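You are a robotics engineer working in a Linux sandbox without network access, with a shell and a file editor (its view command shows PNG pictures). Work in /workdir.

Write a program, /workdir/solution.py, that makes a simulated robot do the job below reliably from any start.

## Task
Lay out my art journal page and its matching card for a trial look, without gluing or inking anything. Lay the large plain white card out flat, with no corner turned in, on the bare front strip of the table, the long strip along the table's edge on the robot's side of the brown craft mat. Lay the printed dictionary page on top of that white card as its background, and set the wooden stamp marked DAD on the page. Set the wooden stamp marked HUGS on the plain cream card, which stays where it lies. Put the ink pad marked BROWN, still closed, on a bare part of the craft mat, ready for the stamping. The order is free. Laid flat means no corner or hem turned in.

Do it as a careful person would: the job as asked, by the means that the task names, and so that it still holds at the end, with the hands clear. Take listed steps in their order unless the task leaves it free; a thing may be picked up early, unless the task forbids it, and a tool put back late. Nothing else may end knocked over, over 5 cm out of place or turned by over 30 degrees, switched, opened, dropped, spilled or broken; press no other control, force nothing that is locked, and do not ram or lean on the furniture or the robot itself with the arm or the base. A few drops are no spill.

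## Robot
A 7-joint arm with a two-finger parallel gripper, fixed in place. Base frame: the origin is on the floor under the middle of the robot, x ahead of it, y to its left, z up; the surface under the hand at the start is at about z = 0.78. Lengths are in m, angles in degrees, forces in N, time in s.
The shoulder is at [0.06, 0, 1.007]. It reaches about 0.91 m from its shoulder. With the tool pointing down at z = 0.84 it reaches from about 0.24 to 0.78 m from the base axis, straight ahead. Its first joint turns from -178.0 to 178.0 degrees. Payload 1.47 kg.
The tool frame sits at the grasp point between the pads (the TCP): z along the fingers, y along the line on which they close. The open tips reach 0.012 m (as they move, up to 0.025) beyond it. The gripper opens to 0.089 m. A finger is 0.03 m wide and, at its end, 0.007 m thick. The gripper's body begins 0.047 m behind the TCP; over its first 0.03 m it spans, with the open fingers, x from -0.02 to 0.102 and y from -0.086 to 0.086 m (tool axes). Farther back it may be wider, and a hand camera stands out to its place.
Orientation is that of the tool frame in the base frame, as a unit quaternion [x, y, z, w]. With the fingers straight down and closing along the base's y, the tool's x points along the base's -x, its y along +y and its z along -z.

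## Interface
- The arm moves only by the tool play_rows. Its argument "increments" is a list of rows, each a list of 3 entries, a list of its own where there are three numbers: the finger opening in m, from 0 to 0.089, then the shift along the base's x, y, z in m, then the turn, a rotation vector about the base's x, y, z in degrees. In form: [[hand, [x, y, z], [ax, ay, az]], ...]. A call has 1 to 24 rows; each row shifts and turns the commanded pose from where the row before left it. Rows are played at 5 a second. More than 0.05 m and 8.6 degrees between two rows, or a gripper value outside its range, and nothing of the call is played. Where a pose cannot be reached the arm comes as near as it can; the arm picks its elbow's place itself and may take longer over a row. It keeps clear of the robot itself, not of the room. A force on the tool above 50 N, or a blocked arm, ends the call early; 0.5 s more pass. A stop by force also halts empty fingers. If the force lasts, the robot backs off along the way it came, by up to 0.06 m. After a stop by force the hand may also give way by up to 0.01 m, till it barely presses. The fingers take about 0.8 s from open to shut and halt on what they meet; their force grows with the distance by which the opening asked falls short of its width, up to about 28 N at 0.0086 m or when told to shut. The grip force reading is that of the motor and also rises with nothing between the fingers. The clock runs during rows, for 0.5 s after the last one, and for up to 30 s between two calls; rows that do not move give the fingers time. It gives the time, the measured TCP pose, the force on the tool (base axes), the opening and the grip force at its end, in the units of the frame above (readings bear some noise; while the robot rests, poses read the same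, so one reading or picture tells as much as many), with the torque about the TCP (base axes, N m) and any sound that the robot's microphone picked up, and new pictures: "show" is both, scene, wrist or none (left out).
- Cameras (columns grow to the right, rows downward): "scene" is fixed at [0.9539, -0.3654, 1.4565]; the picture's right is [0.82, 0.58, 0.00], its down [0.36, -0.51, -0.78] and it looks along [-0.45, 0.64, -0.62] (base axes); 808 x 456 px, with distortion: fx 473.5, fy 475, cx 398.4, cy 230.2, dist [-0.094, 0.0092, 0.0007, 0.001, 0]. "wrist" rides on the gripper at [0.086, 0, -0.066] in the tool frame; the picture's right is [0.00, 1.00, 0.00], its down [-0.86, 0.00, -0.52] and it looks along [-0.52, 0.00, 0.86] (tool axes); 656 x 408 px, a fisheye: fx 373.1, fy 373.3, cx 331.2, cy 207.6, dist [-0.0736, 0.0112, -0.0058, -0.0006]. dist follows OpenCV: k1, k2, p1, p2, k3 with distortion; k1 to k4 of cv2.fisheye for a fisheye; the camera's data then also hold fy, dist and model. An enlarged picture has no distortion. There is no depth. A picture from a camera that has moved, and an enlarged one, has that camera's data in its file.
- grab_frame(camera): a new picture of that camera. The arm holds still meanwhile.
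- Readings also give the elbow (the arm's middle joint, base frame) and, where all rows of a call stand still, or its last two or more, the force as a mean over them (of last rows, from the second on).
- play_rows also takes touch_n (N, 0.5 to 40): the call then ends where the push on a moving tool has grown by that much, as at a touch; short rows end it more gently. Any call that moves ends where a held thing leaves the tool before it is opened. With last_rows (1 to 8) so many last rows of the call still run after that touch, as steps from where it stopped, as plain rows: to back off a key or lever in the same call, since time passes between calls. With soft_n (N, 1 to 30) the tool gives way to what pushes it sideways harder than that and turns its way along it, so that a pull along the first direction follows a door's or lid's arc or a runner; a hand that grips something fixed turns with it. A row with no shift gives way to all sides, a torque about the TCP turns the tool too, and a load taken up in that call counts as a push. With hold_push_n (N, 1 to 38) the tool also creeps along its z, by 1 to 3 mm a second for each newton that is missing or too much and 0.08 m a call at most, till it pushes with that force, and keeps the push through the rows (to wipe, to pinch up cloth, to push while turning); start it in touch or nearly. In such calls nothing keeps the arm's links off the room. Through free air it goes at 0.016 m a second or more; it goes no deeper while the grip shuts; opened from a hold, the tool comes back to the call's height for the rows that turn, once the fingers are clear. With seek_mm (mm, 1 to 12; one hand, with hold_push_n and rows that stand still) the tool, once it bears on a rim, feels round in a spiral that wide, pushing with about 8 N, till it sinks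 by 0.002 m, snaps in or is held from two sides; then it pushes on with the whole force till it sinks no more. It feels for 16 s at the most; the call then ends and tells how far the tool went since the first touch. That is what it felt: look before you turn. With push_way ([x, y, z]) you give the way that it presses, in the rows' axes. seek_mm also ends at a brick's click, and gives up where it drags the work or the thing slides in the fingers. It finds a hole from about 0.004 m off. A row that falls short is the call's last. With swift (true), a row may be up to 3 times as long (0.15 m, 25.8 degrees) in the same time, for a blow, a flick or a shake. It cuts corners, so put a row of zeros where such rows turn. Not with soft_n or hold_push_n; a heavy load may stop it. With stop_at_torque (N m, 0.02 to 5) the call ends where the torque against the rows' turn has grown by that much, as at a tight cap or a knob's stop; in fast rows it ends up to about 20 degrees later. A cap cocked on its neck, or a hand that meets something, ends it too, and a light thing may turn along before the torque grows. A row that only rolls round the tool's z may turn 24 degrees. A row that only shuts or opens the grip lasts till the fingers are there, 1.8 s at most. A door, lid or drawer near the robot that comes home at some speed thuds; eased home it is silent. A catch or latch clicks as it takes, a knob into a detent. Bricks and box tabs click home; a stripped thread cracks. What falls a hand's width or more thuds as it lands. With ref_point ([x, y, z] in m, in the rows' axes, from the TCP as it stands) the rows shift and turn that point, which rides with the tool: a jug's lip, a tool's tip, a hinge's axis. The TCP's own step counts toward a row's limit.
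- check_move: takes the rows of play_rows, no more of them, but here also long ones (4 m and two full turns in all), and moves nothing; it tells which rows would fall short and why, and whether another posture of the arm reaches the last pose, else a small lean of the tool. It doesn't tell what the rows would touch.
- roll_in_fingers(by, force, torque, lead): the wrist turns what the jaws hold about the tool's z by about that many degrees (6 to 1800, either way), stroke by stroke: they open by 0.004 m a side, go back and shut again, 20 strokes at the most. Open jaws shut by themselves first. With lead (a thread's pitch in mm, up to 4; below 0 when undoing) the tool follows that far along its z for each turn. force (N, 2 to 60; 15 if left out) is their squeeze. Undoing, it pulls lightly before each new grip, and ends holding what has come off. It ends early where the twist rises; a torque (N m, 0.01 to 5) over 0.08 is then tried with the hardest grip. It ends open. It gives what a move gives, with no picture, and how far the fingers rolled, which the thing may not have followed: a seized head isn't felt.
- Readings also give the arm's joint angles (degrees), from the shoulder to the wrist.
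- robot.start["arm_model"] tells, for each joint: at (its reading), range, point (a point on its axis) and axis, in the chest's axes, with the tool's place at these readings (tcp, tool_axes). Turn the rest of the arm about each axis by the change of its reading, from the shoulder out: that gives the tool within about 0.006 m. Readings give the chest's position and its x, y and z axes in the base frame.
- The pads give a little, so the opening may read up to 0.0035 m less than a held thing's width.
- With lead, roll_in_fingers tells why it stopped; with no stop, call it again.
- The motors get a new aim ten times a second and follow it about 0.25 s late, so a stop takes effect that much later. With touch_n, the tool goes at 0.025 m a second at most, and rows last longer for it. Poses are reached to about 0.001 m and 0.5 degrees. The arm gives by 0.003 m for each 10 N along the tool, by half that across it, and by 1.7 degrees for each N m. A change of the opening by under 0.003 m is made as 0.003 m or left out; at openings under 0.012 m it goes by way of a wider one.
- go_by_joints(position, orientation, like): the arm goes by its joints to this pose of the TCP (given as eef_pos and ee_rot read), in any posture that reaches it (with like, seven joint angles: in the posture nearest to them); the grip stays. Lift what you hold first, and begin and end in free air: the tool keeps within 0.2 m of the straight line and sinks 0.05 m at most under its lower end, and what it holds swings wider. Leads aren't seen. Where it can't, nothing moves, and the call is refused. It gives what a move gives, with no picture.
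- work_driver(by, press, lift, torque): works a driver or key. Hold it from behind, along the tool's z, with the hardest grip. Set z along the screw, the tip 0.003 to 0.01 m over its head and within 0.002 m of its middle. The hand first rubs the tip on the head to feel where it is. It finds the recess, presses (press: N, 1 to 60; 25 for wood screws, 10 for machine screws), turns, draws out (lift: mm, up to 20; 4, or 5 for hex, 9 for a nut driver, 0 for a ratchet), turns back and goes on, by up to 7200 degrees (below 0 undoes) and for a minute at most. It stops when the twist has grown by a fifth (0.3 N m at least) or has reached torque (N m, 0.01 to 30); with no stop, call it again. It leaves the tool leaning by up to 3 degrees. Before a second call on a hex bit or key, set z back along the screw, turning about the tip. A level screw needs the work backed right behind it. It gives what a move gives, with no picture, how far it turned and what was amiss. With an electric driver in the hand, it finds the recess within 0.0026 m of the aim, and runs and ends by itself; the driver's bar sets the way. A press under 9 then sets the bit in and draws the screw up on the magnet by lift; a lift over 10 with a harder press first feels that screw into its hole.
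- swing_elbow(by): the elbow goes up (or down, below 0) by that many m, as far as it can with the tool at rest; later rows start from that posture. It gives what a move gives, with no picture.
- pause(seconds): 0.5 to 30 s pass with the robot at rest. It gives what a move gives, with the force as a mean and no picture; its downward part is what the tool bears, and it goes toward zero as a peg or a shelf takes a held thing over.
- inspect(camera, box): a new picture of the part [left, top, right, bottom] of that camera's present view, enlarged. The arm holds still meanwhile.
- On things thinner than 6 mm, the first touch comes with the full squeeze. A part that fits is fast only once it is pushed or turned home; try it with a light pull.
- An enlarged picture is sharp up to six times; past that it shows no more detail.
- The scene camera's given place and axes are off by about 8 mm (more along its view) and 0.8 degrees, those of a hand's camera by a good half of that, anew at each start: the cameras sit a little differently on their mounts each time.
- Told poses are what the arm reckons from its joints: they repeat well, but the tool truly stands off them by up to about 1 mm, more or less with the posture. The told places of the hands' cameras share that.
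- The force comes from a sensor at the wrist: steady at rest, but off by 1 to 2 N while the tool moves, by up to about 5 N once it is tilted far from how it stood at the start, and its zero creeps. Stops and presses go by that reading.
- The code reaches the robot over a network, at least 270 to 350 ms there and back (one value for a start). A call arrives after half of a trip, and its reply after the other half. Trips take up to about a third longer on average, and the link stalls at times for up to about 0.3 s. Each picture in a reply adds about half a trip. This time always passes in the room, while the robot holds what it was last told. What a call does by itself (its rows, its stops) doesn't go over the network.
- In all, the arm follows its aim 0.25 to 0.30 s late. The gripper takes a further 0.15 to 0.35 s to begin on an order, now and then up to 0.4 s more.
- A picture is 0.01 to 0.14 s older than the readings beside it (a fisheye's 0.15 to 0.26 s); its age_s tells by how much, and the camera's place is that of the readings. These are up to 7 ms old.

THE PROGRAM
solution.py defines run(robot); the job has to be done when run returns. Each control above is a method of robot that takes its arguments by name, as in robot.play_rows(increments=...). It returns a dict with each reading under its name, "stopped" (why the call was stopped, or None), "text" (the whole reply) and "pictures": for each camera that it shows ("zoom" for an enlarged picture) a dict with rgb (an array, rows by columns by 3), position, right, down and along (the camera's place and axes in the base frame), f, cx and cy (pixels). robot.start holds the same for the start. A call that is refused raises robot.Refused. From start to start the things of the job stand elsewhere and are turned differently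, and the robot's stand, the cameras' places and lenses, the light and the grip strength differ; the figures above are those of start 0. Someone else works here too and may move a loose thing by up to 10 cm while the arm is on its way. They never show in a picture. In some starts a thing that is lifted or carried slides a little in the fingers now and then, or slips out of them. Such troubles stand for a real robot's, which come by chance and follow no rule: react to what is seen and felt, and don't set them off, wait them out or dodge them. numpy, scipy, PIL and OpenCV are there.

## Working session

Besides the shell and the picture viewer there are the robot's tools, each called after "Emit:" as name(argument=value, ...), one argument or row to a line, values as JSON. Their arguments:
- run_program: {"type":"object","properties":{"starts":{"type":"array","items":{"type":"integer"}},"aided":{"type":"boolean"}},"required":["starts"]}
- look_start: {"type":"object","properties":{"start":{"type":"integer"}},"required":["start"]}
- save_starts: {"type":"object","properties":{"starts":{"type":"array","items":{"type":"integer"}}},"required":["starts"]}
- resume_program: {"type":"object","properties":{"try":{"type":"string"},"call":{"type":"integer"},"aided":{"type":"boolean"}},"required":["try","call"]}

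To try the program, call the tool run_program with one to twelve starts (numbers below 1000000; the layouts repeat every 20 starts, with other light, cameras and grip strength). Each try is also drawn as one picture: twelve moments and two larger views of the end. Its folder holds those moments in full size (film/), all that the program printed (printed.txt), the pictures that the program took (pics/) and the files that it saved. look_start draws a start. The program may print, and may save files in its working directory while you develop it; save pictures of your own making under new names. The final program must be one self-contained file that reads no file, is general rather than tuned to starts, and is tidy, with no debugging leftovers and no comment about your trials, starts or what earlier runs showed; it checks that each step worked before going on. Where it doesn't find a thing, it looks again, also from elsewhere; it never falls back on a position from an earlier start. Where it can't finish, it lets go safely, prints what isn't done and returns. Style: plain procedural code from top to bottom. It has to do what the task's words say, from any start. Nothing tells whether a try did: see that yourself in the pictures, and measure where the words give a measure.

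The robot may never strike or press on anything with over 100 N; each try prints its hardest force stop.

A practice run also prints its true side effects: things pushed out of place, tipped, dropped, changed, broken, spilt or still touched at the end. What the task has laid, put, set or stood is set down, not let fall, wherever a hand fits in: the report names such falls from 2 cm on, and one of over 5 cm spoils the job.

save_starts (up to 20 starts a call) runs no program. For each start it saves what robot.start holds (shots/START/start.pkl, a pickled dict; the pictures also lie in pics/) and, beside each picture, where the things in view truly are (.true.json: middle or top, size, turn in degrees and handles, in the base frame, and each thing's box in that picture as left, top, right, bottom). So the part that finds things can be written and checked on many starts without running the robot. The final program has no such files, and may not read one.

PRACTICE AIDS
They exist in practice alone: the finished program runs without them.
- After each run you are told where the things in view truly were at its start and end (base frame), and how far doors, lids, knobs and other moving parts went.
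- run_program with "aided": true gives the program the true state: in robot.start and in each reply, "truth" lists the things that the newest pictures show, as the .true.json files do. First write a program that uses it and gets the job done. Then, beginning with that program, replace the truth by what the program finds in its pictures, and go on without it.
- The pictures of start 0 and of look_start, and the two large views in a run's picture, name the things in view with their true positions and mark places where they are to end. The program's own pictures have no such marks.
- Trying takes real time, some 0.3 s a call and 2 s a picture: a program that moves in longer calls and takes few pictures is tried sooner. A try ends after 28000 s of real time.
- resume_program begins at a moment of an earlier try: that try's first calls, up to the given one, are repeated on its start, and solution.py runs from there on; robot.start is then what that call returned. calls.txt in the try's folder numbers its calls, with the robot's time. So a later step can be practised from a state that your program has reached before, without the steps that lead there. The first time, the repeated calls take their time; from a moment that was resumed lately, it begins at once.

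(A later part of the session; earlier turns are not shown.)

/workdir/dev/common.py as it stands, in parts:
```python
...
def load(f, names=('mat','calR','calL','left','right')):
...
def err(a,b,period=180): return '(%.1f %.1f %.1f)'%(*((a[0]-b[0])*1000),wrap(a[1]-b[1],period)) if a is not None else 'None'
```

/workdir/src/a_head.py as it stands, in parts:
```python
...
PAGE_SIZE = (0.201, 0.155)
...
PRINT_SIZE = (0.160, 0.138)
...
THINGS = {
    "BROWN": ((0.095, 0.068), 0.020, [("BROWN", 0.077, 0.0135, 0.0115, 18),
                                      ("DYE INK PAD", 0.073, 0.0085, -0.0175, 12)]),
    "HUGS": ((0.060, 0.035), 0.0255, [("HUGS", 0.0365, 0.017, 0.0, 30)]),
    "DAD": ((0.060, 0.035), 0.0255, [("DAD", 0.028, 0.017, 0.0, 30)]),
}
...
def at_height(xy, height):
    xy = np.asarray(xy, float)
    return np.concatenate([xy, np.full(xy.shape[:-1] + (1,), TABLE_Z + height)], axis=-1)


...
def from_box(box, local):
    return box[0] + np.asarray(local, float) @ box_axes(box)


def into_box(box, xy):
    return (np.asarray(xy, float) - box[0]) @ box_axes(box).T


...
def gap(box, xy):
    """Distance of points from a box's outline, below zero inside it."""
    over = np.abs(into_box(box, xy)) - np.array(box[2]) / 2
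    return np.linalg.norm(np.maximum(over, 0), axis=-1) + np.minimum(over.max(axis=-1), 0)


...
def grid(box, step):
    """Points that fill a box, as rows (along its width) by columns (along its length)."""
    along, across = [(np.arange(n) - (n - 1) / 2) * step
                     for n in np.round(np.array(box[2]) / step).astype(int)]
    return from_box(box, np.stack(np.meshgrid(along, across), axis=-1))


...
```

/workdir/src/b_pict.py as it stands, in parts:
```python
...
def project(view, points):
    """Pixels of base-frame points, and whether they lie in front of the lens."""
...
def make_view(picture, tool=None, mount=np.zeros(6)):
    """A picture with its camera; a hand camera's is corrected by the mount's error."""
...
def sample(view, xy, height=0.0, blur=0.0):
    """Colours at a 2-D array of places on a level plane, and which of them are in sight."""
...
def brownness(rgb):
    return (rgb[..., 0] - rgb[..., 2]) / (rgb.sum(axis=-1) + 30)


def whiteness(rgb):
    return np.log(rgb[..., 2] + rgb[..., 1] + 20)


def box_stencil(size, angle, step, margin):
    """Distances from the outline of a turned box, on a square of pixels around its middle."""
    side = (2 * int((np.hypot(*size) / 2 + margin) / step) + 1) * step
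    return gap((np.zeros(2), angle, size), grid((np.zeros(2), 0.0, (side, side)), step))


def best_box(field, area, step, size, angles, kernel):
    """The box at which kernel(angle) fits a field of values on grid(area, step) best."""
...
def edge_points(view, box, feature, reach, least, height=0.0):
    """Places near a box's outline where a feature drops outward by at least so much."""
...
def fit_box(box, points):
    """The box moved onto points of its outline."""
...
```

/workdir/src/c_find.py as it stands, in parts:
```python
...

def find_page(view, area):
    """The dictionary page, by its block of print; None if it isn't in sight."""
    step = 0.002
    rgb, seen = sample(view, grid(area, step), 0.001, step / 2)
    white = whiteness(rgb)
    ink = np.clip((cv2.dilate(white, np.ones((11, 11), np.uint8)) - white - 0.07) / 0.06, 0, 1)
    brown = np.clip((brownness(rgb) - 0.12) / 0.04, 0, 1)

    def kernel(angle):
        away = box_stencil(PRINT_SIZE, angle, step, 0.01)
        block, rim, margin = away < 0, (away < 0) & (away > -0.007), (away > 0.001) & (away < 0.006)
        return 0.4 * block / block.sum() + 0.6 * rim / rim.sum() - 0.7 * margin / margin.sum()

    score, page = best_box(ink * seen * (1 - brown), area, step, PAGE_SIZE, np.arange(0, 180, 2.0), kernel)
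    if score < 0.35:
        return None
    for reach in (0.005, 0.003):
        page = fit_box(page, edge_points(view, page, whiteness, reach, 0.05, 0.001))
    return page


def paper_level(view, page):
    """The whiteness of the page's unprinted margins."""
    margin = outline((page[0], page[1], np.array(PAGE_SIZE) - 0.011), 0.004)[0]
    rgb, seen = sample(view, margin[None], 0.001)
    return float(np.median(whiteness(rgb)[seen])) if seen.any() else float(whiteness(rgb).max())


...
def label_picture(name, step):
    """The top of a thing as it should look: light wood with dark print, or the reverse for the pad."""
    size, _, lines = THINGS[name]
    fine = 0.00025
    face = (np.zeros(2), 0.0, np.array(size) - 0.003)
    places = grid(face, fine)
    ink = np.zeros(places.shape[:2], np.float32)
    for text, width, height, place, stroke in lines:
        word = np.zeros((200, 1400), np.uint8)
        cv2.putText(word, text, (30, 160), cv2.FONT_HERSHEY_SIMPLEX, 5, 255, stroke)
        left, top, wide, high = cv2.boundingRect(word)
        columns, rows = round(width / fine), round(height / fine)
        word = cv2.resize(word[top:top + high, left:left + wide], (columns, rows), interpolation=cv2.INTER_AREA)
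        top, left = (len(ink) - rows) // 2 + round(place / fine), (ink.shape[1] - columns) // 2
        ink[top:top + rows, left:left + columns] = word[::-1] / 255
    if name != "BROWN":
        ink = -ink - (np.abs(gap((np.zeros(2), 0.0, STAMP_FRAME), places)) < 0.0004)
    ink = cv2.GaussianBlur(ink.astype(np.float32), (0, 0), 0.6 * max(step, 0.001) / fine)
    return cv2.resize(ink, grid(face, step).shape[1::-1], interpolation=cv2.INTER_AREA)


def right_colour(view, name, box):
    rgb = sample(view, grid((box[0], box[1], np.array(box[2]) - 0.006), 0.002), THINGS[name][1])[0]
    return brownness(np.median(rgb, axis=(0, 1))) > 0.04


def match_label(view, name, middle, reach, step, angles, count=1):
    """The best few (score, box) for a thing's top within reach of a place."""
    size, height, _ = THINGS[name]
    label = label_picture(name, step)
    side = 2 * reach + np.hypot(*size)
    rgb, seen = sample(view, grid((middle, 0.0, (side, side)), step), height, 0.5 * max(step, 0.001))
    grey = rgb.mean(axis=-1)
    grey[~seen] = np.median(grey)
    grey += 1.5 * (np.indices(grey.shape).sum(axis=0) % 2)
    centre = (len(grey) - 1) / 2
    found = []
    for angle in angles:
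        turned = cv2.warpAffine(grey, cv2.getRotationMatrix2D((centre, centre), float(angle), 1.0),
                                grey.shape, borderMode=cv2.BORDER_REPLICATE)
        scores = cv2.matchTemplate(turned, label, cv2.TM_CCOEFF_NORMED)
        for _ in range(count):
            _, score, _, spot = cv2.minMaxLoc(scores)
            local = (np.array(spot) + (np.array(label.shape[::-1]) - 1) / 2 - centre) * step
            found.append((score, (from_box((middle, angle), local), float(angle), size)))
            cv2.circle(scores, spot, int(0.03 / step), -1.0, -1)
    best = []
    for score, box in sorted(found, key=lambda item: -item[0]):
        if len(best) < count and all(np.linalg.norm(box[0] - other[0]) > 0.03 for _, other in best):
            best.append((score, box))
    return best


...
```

View /workdir/runs/006_start0/film.png

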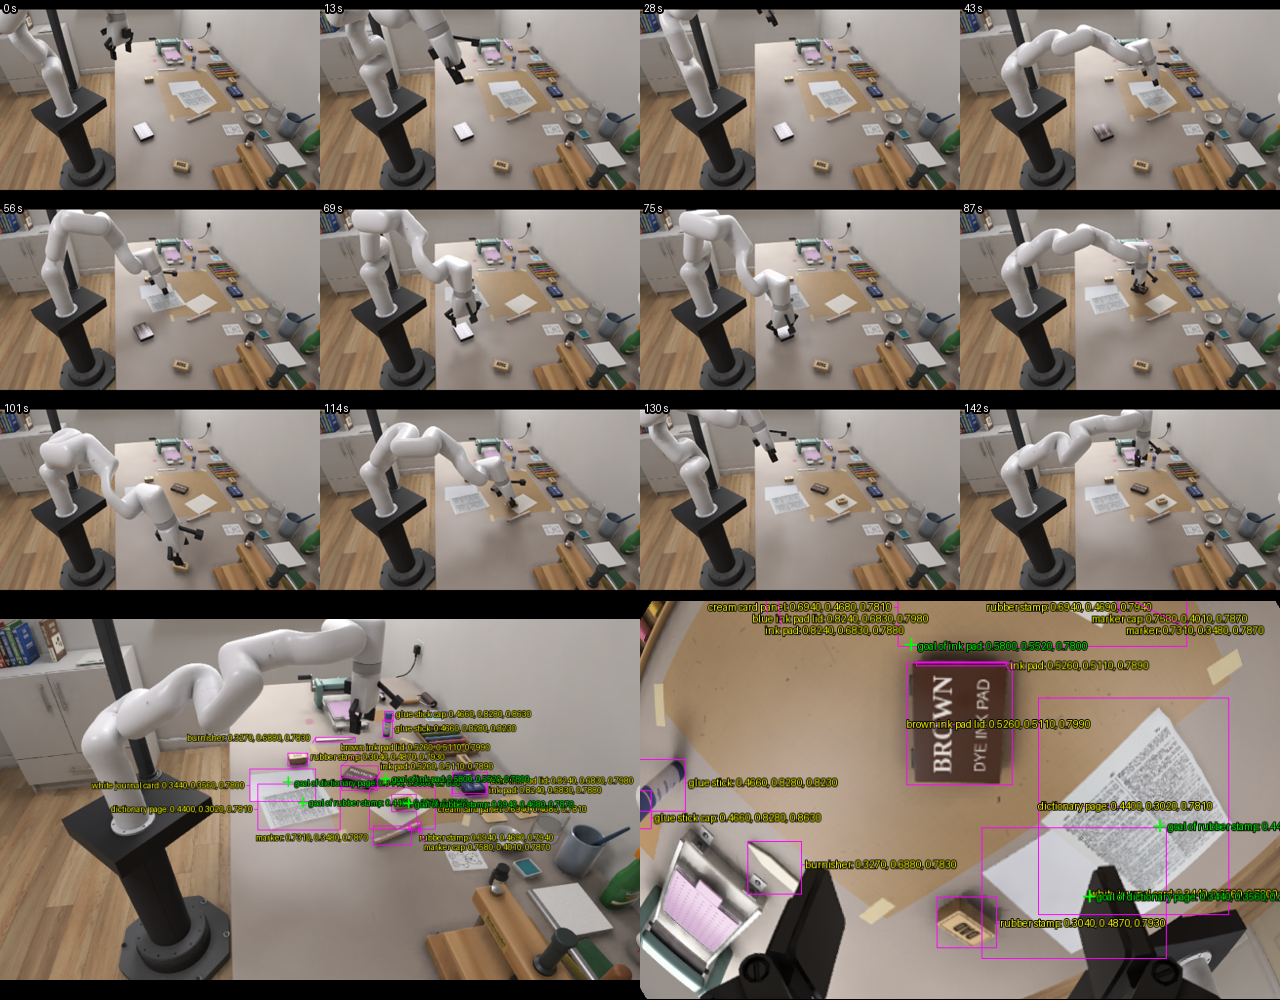

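```bash
cd /workdir; cat dev/common.py dev/mont.py; cat > dev/vw.py <<'E'
import sys, pickle, glob, numpy as np, cv2
sys.path.insert(0,'/workdir/dev')
exec(''.join(open(f).read() for f in sorted(glob.glob('/workdir/src/[a-z]_*.py'))))
def loadrun(d):
    D=pickle.load(open(f'/workdir/runs/{d}/views.pkl','rb'))
    V=[make_view(v['pic'],(v['tool'][0],Rotation.from_quat(v['tool'][1]),v['tool'][2]),D['mount']) for v in D['views']]
    return D,V
def sheet(imgs,name,cols=2,w=656):
    ims=[cv2.resize(np.ascontiguousarray(i).astype(np.uint8),(w,int(w*i.shape[0]/i.shape[1]))) for i in imgs]
    h=max(i.shape[0] for i in ims); rows=(len(ims)+cols-1)//cols
    out=np.zeros((rows*h,cols*w,3),np.uint8)
    for k,i in enumerate(ims): out[k//cols*h:k//cols*h+i.shape[0],k%cols*w:(k%cols+1)*w]=i
    cv2.imwrite(f'/workdir/v/{name}.png',out[...,::-1])
if __name__=='__main__':
    imgs=[]
    for a in sys.argv[2:]:
        d,ks=a.split(':'); D,V=loadrun(d)
        imgs+=[V[int(k)]['rgb'] for k in ks.split(',')]
    sheet(imgs,sys.argv[1])
E
python3 dev/vw.py a 006_start0:16,17,20,23 006_start16:17,19; tail -5 runs/006_start0/calls.txt | cut -c1-300
```

```text
import sys, pickle, json, glob, time; sys.path.insert(0,'dev')
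from mont import *
for _f in sorted(glob.glob('src/[a-c]_*.py')): exec(open(_f).read())
np.set_printoptions(precision=1, suppress=True, linewidth=200)
def load(f, names=('mat','calR','calL','left','right')):
    D=pickle.load(open(f,'rb')); L={x['tag']:x for x in D['log']}
    m=[x for x in D['truth'] if x['name']=='craft mat'][0]
    mat=(np.array(m['top'][:2]),m['yaw'],MAT_SIZE)
    V={k:make_view(x['pic'],(x['pos'],Rotation.from_quat(x['quat']),x['opening'])) for k,x in L.items()}
    mount,m2,n=calibrate([V[k] for k in names],mat)
    V={k:make_view(v['picture'],v['tool'],mount) for k,v in V.items()}
    T={}
    st=sorted([x for x in D['truth'] if x['name']=='rubber stamp' and into_box(mat,x['centre'][:2])[1]<0.1],key=lambda x:into_box(mat,x['centre'][:2])[0])
    pad=[x for x in D['truth'] if x['name']=='ink pad' and into_box(mat,x['centre'][:2])[1]<0.1][0]
    for k,x in (('DAD',st[0]),('HUGS',st[-1]),('BROWN',pad)): T[k]=(np.array(x['centre'][:2]),x['yaw'],tuple(x['size'][:2]))
    for k,n_,sz in (('card','white',CARD_SIZE),('page','dict',PAGE_SIZE),('cream','cream',CREAM_SIZE)):
        c=np.array([x for x in D['truth'] if x['name'].startswith(n_)][0]['own_corners'])[:,:2]
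        T[k]=(c.mean(0),bearing(c[2]-c[1]+c[3]-c[0]),sz)
    T['mat']=mat
    return V,T,m2,mount
def err(a,b,period=180): return '(%.1f %.1f %.1f)'%(*((a[0]-b[0])*1000),wrap(a[1]-b[1],period)) if a is not None else 'None'
import cv2, numpy as np
def montage(ims, cols, w, h, path, labels=None):
    rows = (len(ims)+cols-1)//cols; out = np.zeros((rows*h, cols*w, 3), np.uint8)
    for i, im in enumerate(ims):
        if im.ndim == 2: im = np.dstack([im]*3)
        im = np.clip(im, 0, 255).astype(np.uint8)
        s = min(w/im.shape[1], h/im.shape[0]); im = cv2.resize(im, None, fx=s, fy=s, interpolation=cv2.INTER_AREA)[:h, :w].copy()
        if labels: cv2.putText(im, str(labels[i]), (3, 14), 0, 0.45, (255, 0, 0), 1)
        out[i//cols*h:i//cols*h+im.shape[0], i%cols*w:i%cols*w+im.shape[1]] = im
    cv2.imwrite(path, out[..., ::-1])
66 130.0 s grab_frame
67 134.4 s play_rows
68 137.2 s play_rows
69 137.5 s grab_frame
70 141.4 s play_rows
```

View /workdir/v/a.png

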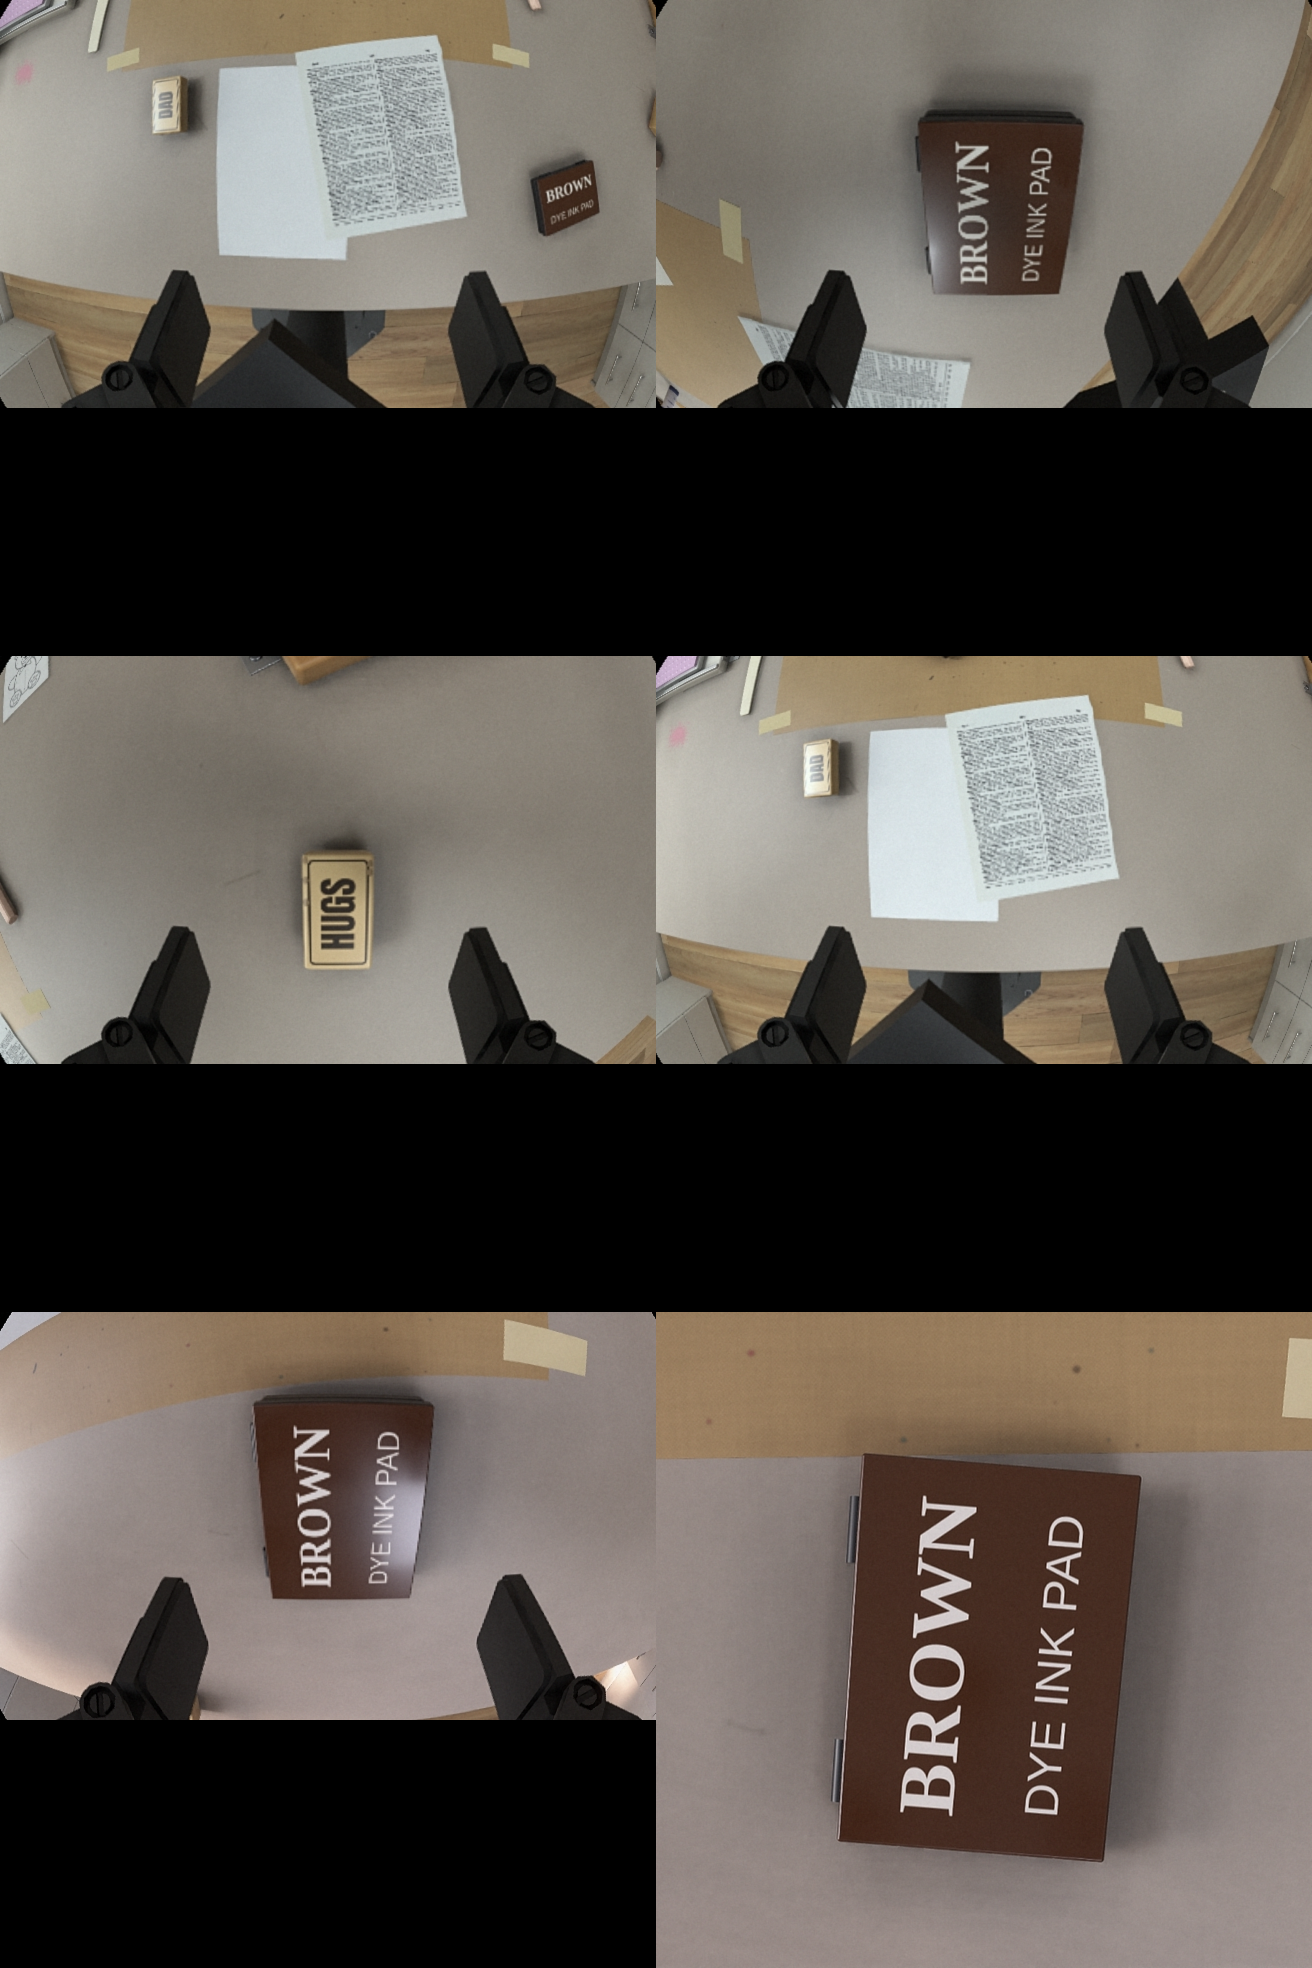

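```bash
cd /workdir; grep snapshot runs/006_start16/trace.txt | awk 'NR%8==0' | cut -c1-150; grep -n -E "HUGS|DAD" runs/006_start16/trace.txt | grep -E "plan_grip|take_hold|carry" | cut -c1-200; cat > dev/t1.py <<'E'
from vw import *
D,V=loadrun('006_start0'); mat=D['mat']
v=V[16]; area=(from_box(mat,[0.024,-0.29]),mat[1],(0.56,0.48))
step=0.002
rgb, seen = sample(v, grid(area, step), 0.001, step / 2)
white = whiteness(rgb)
ink = np.clip((cv2.dilate(white, np.ones((11, 11), np.uint8)) - white - 0.07) / 0.06, 0, 1)
rgb1,_=sample(v,grid(area,0.001),0.001)
w1=whiteness(rgb1)
bh=cv2.morphologyEx(w1,cv2.MORPH_BLACKHAT,np.ones((9,9),np.uint8))
sheet([rgb[::-1],np.dstack([ink[::-1]*255]*3),np.dstack([np.clip(bh[::-1]*1000,0,255)]*3),np.dstack([np.clip(cv2.GaussianBlur(bh,(0,0),1.5)[::-1]*1500,0,255)]*3)],'a',2,560)
E
cd dev; python3 t1.py
```

```text
  33.0     snapshot 12 P(0.0010 -0.0552 h0.2758 y0 t22) q [63.1, 33.2, -11.2, 64.7, 3.0, 61.0, 8.6]
  62.7     snapshot 26 P(0.1271 -0.2442 h0.0877 y-5 t-0) q [66.7, 16.4, -23.5, 114.9, 8.5, 50.4, -1.7]
  89.8     snapshot 38 P(0.1272 -0.2442 h0.0876 y-5 t0) q [74.8, 17.6, -32.1, 114.9, 11.7, 50.7, -3.3]
 114.1     snapshot 50 P(0.1265 -0.2464 h0.0898 y-5 t10) q [81.0, 11.4, -36.5, 125.8, 9.5, 35.6, -1.8]
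 138.5     snapshot 62 P(0.1252 -0.2466 h0.0893 y-4 t10) q [93.6, 14.3, -49.6, 125.3, 16.9, 36.8, -8.0]
 212.5     snapshot 74 P(0.2554 -0.2643 h0.0978 y-45 t25) q [112.5, 25.1, -78.0, 135.1, 25.3, 21.0, 17.9]
 264.4     snapshot 84 P(0.1256 -0.3009 h0.2472 y-0 t22) q [94.5, -27.7, -43.8, 132.9, -28.8, 48.5, 21.5]
 291.7     snapshot 96 P(0.1259 -0.3000 h0.2461 y-1 t22) q [162.6, 34.4, -127.2, 131.9, 38.9, 53.0, -28.5]
 316.3     snapshot 108 P(0.1263 -0.3002 h0.2462 y-0 t22) q [161.2, 35.7, -126.2, 131.9, 40.6, 53.6, -29.9]
 340.2     snapshot 120 P(0.1267 -0.2995 h0.2465 y-1 t22) q [161.6, 35.3, -126.5, 132.0, 40.1, 53.2, -29.3]
 369.5     snapshot 134 P(0.1267 -0.3011 h0.2464 y-0 t22) q [94.3, -27.7, -43.8, 133.0, -28.3, 48.3, 21.0]
 396.0     snapshot 146 P(0.1261 -0.2999 h0.2461 y-0 t22) q [162.8, 34.5, -127.3, 132.1, 39.2, 52.6, -28.9]
 421.3     snapshot 158 P(0.1268 -0.3002 h0.2463 y-0 t22) q [161.7, 35.4, -126.5, 132.0, 39.8, 53.2, -29.3]
 444.9     snapshot 170 P(0.1256 -0.2997 h0.2473 y-0 t22) q [162.2, 34.9, -126.9, 131.8, 39.6, 53.3, -29.2]
164: 145.3 plan_grip  HUGS (0.1404 0.0202) -> [P(0.4237 -0.1370 h0.0342 y-56 t25) P(0.1368 0.0144 h0.0342 y-31 t25) 0.035] 
168: 158.1 take_hold  HUGS (0.1404 0.0202) -> [P(0.1368 0.0144 h0.0342 y-31 t25) 0.035] o 0.0349
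174: 175.8 carry  HUGS (0.1404 0.0202)  -> None 
186: 182.9 plan_grip  HUGS (0.2600 -0.2598) -> [P(0.1368 0.0151 h0.0342 y-31 t25) P(0.2552 -0.2645 h0.0342 y-45 t25) 0.035] 
190: 197.2 take_hold  HUGS (0.2600 -0.2598) -> [P(0.2552 -0.2645 h0.0342 y-45 t25) 0.035] o 0.0349
196: 212.5 carry  HUGS (0.2600 -0.2598)  -> None 
197: 212.5 plan_grip  DAD (-0.2000 -0.3998) -> [P(-0.0356 -0.4174 h0.0301 y74 t0) P(-0.2000 -0.3998 h0.0301 y87 t0) 0.035] 
201: 228.0 take_hold  DAD (-0.2000 -0.3998) -> [P(-0.2000 -0.3998 h0.0301 y87 t0) 0.035] o 0.0353
207: 242.2 carry  DAD (-0.2000 -0.3998)  -> None 
```

View /workdir/v/a.png

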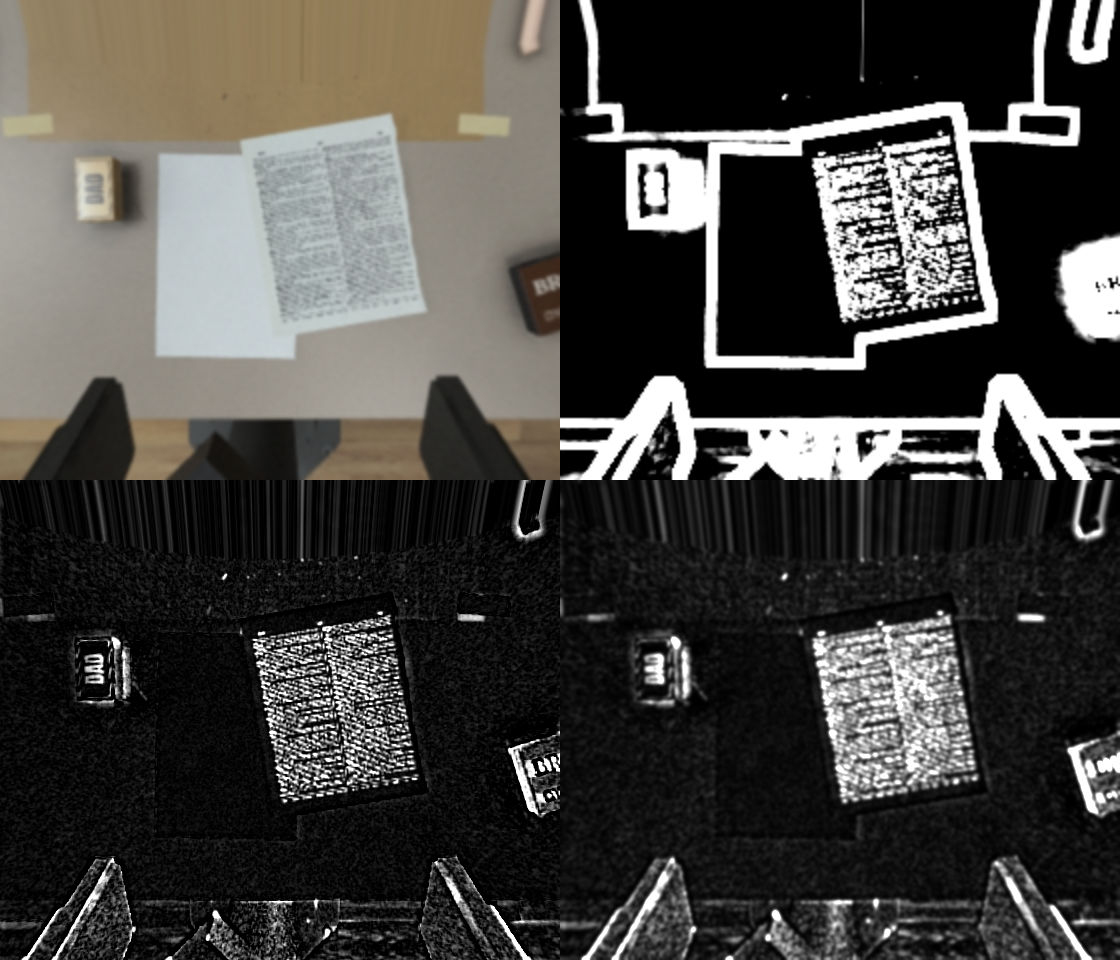

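```bash
cd /workdir; python3 - <<'E'
s=open('src/c_find.py').read()
old=s[s.index("def find_page"):s.index("def paper_level")]
new='''def fine_marks(rgb, step, dark):
    """How much darker (or lighter) than its near surroundings each pixel is; edges and glare give nothing."""
    width = 2 * round(0.004 / step) + 1
    return cv2.morphologyEx(np.log(rgb.mean(axis=-1) + 30), cv2.MORPH_BLACKHAT if dark else cv2.MORPH_TOPHAT,
                            np.ones((width, width), np.uint8))


def find_page(view, area):
    """The dictionary page, by its block of print and its outline; None if it isn't in sight."""
    step = 0.002
    rgb, seen = sample(view, grid(area, step / 2), 0.001)
    marks = cv2.GaussianBlur(fine_marks(rgb, step / 2, dark=True), (0, 0), 1.5) + 0.004
    ink = np.clip(np.log(marks / np.median(marks[seen])) - 0.4, 0, 0.7) / 0.7 * seen
    ink = cv2.resize(ink, grid(area, step).shape[1::-1], interpolation=cv2.INTER_AREA)

    def kernel(angle):
        away = box_stencil(PRINT_SIZE, angle, step, 0.01)
        block, rim, margin = away < 0, (away < 0) & (away > -0.007), (away > 0.001) & (away < 0.006)
        return 0.6 * block / block.sum() + 0.4 * rim / rim.sum() - 0.7 * margin / margin.sum()

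    score, page = best_box(ink, area, step, PAGE_SIZE, np.arange(0, 180, 2.0), kernel)
    if score < 0.3:
        return None
    for reach in (0.006, 0.003):
        points = edge_points(view, page, whiteness, reach, 0.05, 0.001)
        page = fit_box(page, points)
    return page if np.sum(np.abs(gap(page, points)) < 0.002) * 0.005 > PAGE_SIZE[0] else None


'''
s=s.replace(old,new)
s=s.replace('''    """The top of a thing as it should look: light wood with dark print, or the reverse for the pad."""''','''    """The print on a thing's top, as it should look."""''')
s=s.replace("ink = -ink - (np.abs(","ink = ink + (np.abs(")
s=s.replace('''    grey = rgb.mean(axis=-1)
    grey[~seen] = np.median(grey)
    grey += 1.5 * (np.indices(grey.shape).sum(axis=0) % 2)
    centre = (len(grey) - 1) / 2
''','''    marks = fine_marks(rgb, step, dark=name != "BROWN") * seen
    marks += 0.01 * (np.indices(marks.shape).sum(axis=0) % 2)
    centre = (len(marks) - 1) / 2
''')
s=s.replace('''cv2.warpAffine(grey, cv2.getRotationMatrix2D((centre, centre), float(angle), 1.0),
                                grey.shape,''','''cv2.warpAffine(marks, cv2.getRotationMatrix2D((centre, centre), float(angle), 1.0),
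                                marks.shape,''')
s=s.replace("return brownness(np.median(rgb, axis=(0, 1))) > 0.04","return np.percentile(brownness(rgb), 75) > 0.05")
open('src/c_find.py','w').write(s)
E
cat > dev/t2.py <<'E'
import os; os.chdir('/workdir')
from common import *
import vw
def sc(view,word,mid,reach=0.012):
    _, box = match_label(view, word, mid, reach, 0.0015, np.arange(0, 360, 6))[0]
    return match_label(view, word, box[0], 0.006, 0.0005, box[1] + np.arange(-6, 6.1, 1))[0]
for f in sorted(glob.glob('runs/004_start*/log.pkl')):
    V,T,m2,mount=load(f)
    p=find_page(V['mat'],(T['mat'][0],T['mat'][1],(0.56,0.48)))
    print(f,'page',err(p,T['page']), list(V))
    for k,v in V.items():
        for name in THINGS:
            px,ok=project(v,at_height(T[name][0],0.02))
            if not ok or not(30<px[0]<v['rgb'].shape[1]-30 and 30<px[1]<v['rgb'].shape[0]-30) or not v['clear'][int(px[1]),int(px[0])]: continue
            c=match_label(v,name,T[name][0],0.012,0.002,np.arange(0,360,8))[0][0]
            s,b=sc(v,name,T[name][0]); o={'DAD':'HUGS','HUGS':'DAD'}.get(name)
            print('   ',k,name,'%.2f %.2f'%(c,s),err(b,T[name]),right_colour(v,name,b),'%.2f'%sc(v,o,T[name][0])[0] if o else '')
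D,V=vw.loadrun('006_start0'); mat=D['mat']
for k in (12,16,22,23):
    p=find_page(V[k],(from_box(mat,[0.02,-0.29 if k>12 else 0]),mat[1],(0.56,0.48))); print(k,into_box(mat,p[0])*1000,p[1]-mat[1])
D,V=vw.loadrun('006_start16'); mat=D['mat']
for k in (17,18,19,20): s,b=sc(V[k],'BROWN',from_box(mat,[0.1267,-0.245])); print(k,s,into_box(mat,b[0])*1000,right_colour(V[k],'BROWN',b))
E
cd dev; python3 t2.py
```

```text
runs/004_start0/log.pkl page (-0.1 0.6 -0.4) ['mat', 'zpile', 'calR', 'mat2', 'calL', 'left', 'zdad', 'mid', 'right', 'zhugs', 'zpad']
    calR DAD 0.73 0.72 (-0.5 0.1 0.0) True 0.59
    calL DAD 0.75 0.83 (-0.5 0.1 0.0) True 0.60
    left DAD 0.73 0.75 (-0.5 0.1 0.0) True 0.57
    zdad DAD 0.82 0.83 (-0.1 -0.9 0.0) True 0.61
    mid BROWN 0.75 0.77 (-0.8 1.2 0.0) True 
    mid DAD 0.76 0.79 (-0.5 0.1 0.0) True 0.62
    right BROWN 0.76 0.81 (-0.6 1.7 0.0) True 
    right HUGS 0.79 0.81 (0.1 0.6 0.0) True 0.49
    zhugs HUGS 0.79 0.88 (-0.7 -0.2 0.0) True 0.58
    zpad BROWN 0.83 0.77 (-1.2 0.3 0.0) True 
runs/004_start1/log.pkl page (-0.2 0.4 -0.2) ['mat', 'zpile', 'calR', 'mat2', 'calL', 'left', 'zdad', 'mid', 'right', 'zhugs', 'zpad']
    left DAD 0.73 0.76 (-0.0 -0.5 0.0) True 0.57
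    zdad DAD 0.80 0.84 (0.1 -1.3 0.0) True 0.62
    mid BROWN 0.69 0.66 (-0.4 -1.0 1.0) True 
    mid DAD 0.66 0.61 (-0.9 -0.1 -1.0) True 0.51
    right BROWN 0.76 0.74 (-0.6 -0.5 1.0) True 
    right HUGS 0.77 0.76 (1.2 -1.0 -1.0) True 0.43
    zhugs HUGS 0.85 0.87 (0.2 -1.6 0.0) True 0.58
    zpad BROWN 0.84 0.78 (-1.1 -1.9 0.0) True 
runs/004_start10/log.pkl page (-0.8 1.2 -0.5) ['mat', 'zpile', 'calR', 'mat2', 'calL', 'left', 'zdad', 'mid', 'right', 'zhugs', 'zpad']
    mat BROWN 0.68 0.62 (1.1 0.6 1.0) True 
    mat HUGS 0.70 0.69 (0.9 -0.5 0.0) True 0.45
    mat DAD 0.72 0.73 (-0.7 -0.3 1.0) True 0.55
    calR DAD 0.67 0.66 (-0.0 -0.6 2.0) True 0.46
    calL DAD 0.76 0.81 (-0.9 0.2 1.0) True 0.60
    mid BROWN 0.74 0.69 (1.9 1.4 1.0) True 
    mid HUGS 0.71 0.74 (0.8 0.9 -1.0) True 0.45
    mid DAD 0.75 0.79 (-0.6 0.8 1.0) True 0.57
    right BROWN 0.74 0.76 (1.1 0.6 0.0) True 
    right HUGS 0.71 0.77 (0.2 0.2 0.0) True 0.42
    zhugs HUGS 0.78 0.87 (-0.8 -0.9 0.0) True 0.57
    zpad BROWN 0.85 0.77 (0.3 -0.2 0.0) True 
runs/004_start2/log.pkl page (-0.7 0.3 -0.2) ['mat', 'zpile', 'calR', 'mat2', 'calL', 'left', 'zdad', 'mid', 'right', 'zhugs', 'zpad']
    mat DAD 0.75 0.78 (-0.0 -0.5 1.0) True 0.59
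    calR DAD 0.80 0.82 (0.1 -1.0 0.0) True 0.59
    calL DAD 0.82 0.82 (-0.1 -0.6 0.0) True 0.61
    mid BROWN 0.74 0.78 (-1.2 0.0 1.0) True 
    mid DAD 0.79 0.81 (-0.4 -0.8 0.0) True 0.60
    right BROWN 0.80 0.81 (-1.1 1.0 1.0) True 
    right HUGS 0.76 0.81 (-0.8 0.1 0.0) True 0.53
    zhugs HUGS 0.83 0.88 (-1.3 -0.9 0.0) True 0.58
    zpad BROWN 0.86 0.78 (-1.8 0.1 1.0) True 
runs/004_start3/log.pkl page (0.7 -2.5 -0.5) ['mat', 'zpile', 'calR', 'mat2', 'calL', 'left', 'zdad', 'mid', 'right', 'zhugs', 'zpad']
    mat HUGS 0.78 0.75 (0.0 -3.6 -1.0) True 0.54
    calR BROWN 0.74 0.75 (-0.2 -2.4 0.0) False 
    left DAD 0.73 0.76 (0.5 -1.2 1.0) True 0.60
    zdad DAD 0.81 0.85 (1.4 -1.9 0.0) True 0.63
    mid BROWN 0.61 0.61 (0.9 -2.3 1.0) True 
    mid DAD 0.73 0.66 (1.1 -0.8 1.0) True 0.54
    right BROWN 0.77 0.78 (-0.5 -0.6 0.0) True 
    right HUGS 0.80 0.82 (0.3 -2.1 0.0) True 0.52
    zhugs HUGS 0.81 0.87 (-0.4 -3.0 0.0) True 0.57
    zpad BROWN 0.80 0.77 (-0.9 -1.5 0.0) True 
runs/004_start7/log.pkl page (1.3 1.8 -0.3) ['mat', 'zpile', 'calR', 'mat2', 'calL', 'left', 'zdad', 'mid', 'right', 'zhugs', 'zpad']
    mat BROWN 0.62 0.47 (4.2 10.8 3.0) True 
    mat HUGS 0.77 0.75 (1.0 1.3 -1.0) True 0.45
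    left DAD 0.73 0.75 (0.6 0.7 0.0) True 0.55
    zdad DAD 0.77 0.84 (1.0 -0.4 0.0) True 0.62
    mid BROWN 0.70 0.66 (1.8 -0.6 1.0) True 
    mid DAD 0.72 0.70 (1.1 1.1 0.0) True 0.56
    right BROWN 0.79 0.78 (0.8 -0.2 1.0) True 
    right HUGS 0.81 0.83 (1.7 0.2 0.0) True 0.53
    zhugs HUGS 0.79 0.87 (0.8 0.1 0.0) True 0.58
    zpad BROWN 0.85 0.74 (-0.2 -0.3 0.0) True 
12 [77.1  6.8] 97.6247226226057
16 [  76. -276.] 99.5092251309158
22 [  76.5 -275.8] 99.45908828537
23 [  76.6 -276.3] 99.43576651640223
17 0.8033134937286377 [ 126.4 -244.8] True
18 0.807057797908783 [ 126.5 -244.3] True
19 0.7714162468910217 [ 126.9 -244.7] True
20 0.8026606440544128 [ 126.  -244.2] True
```

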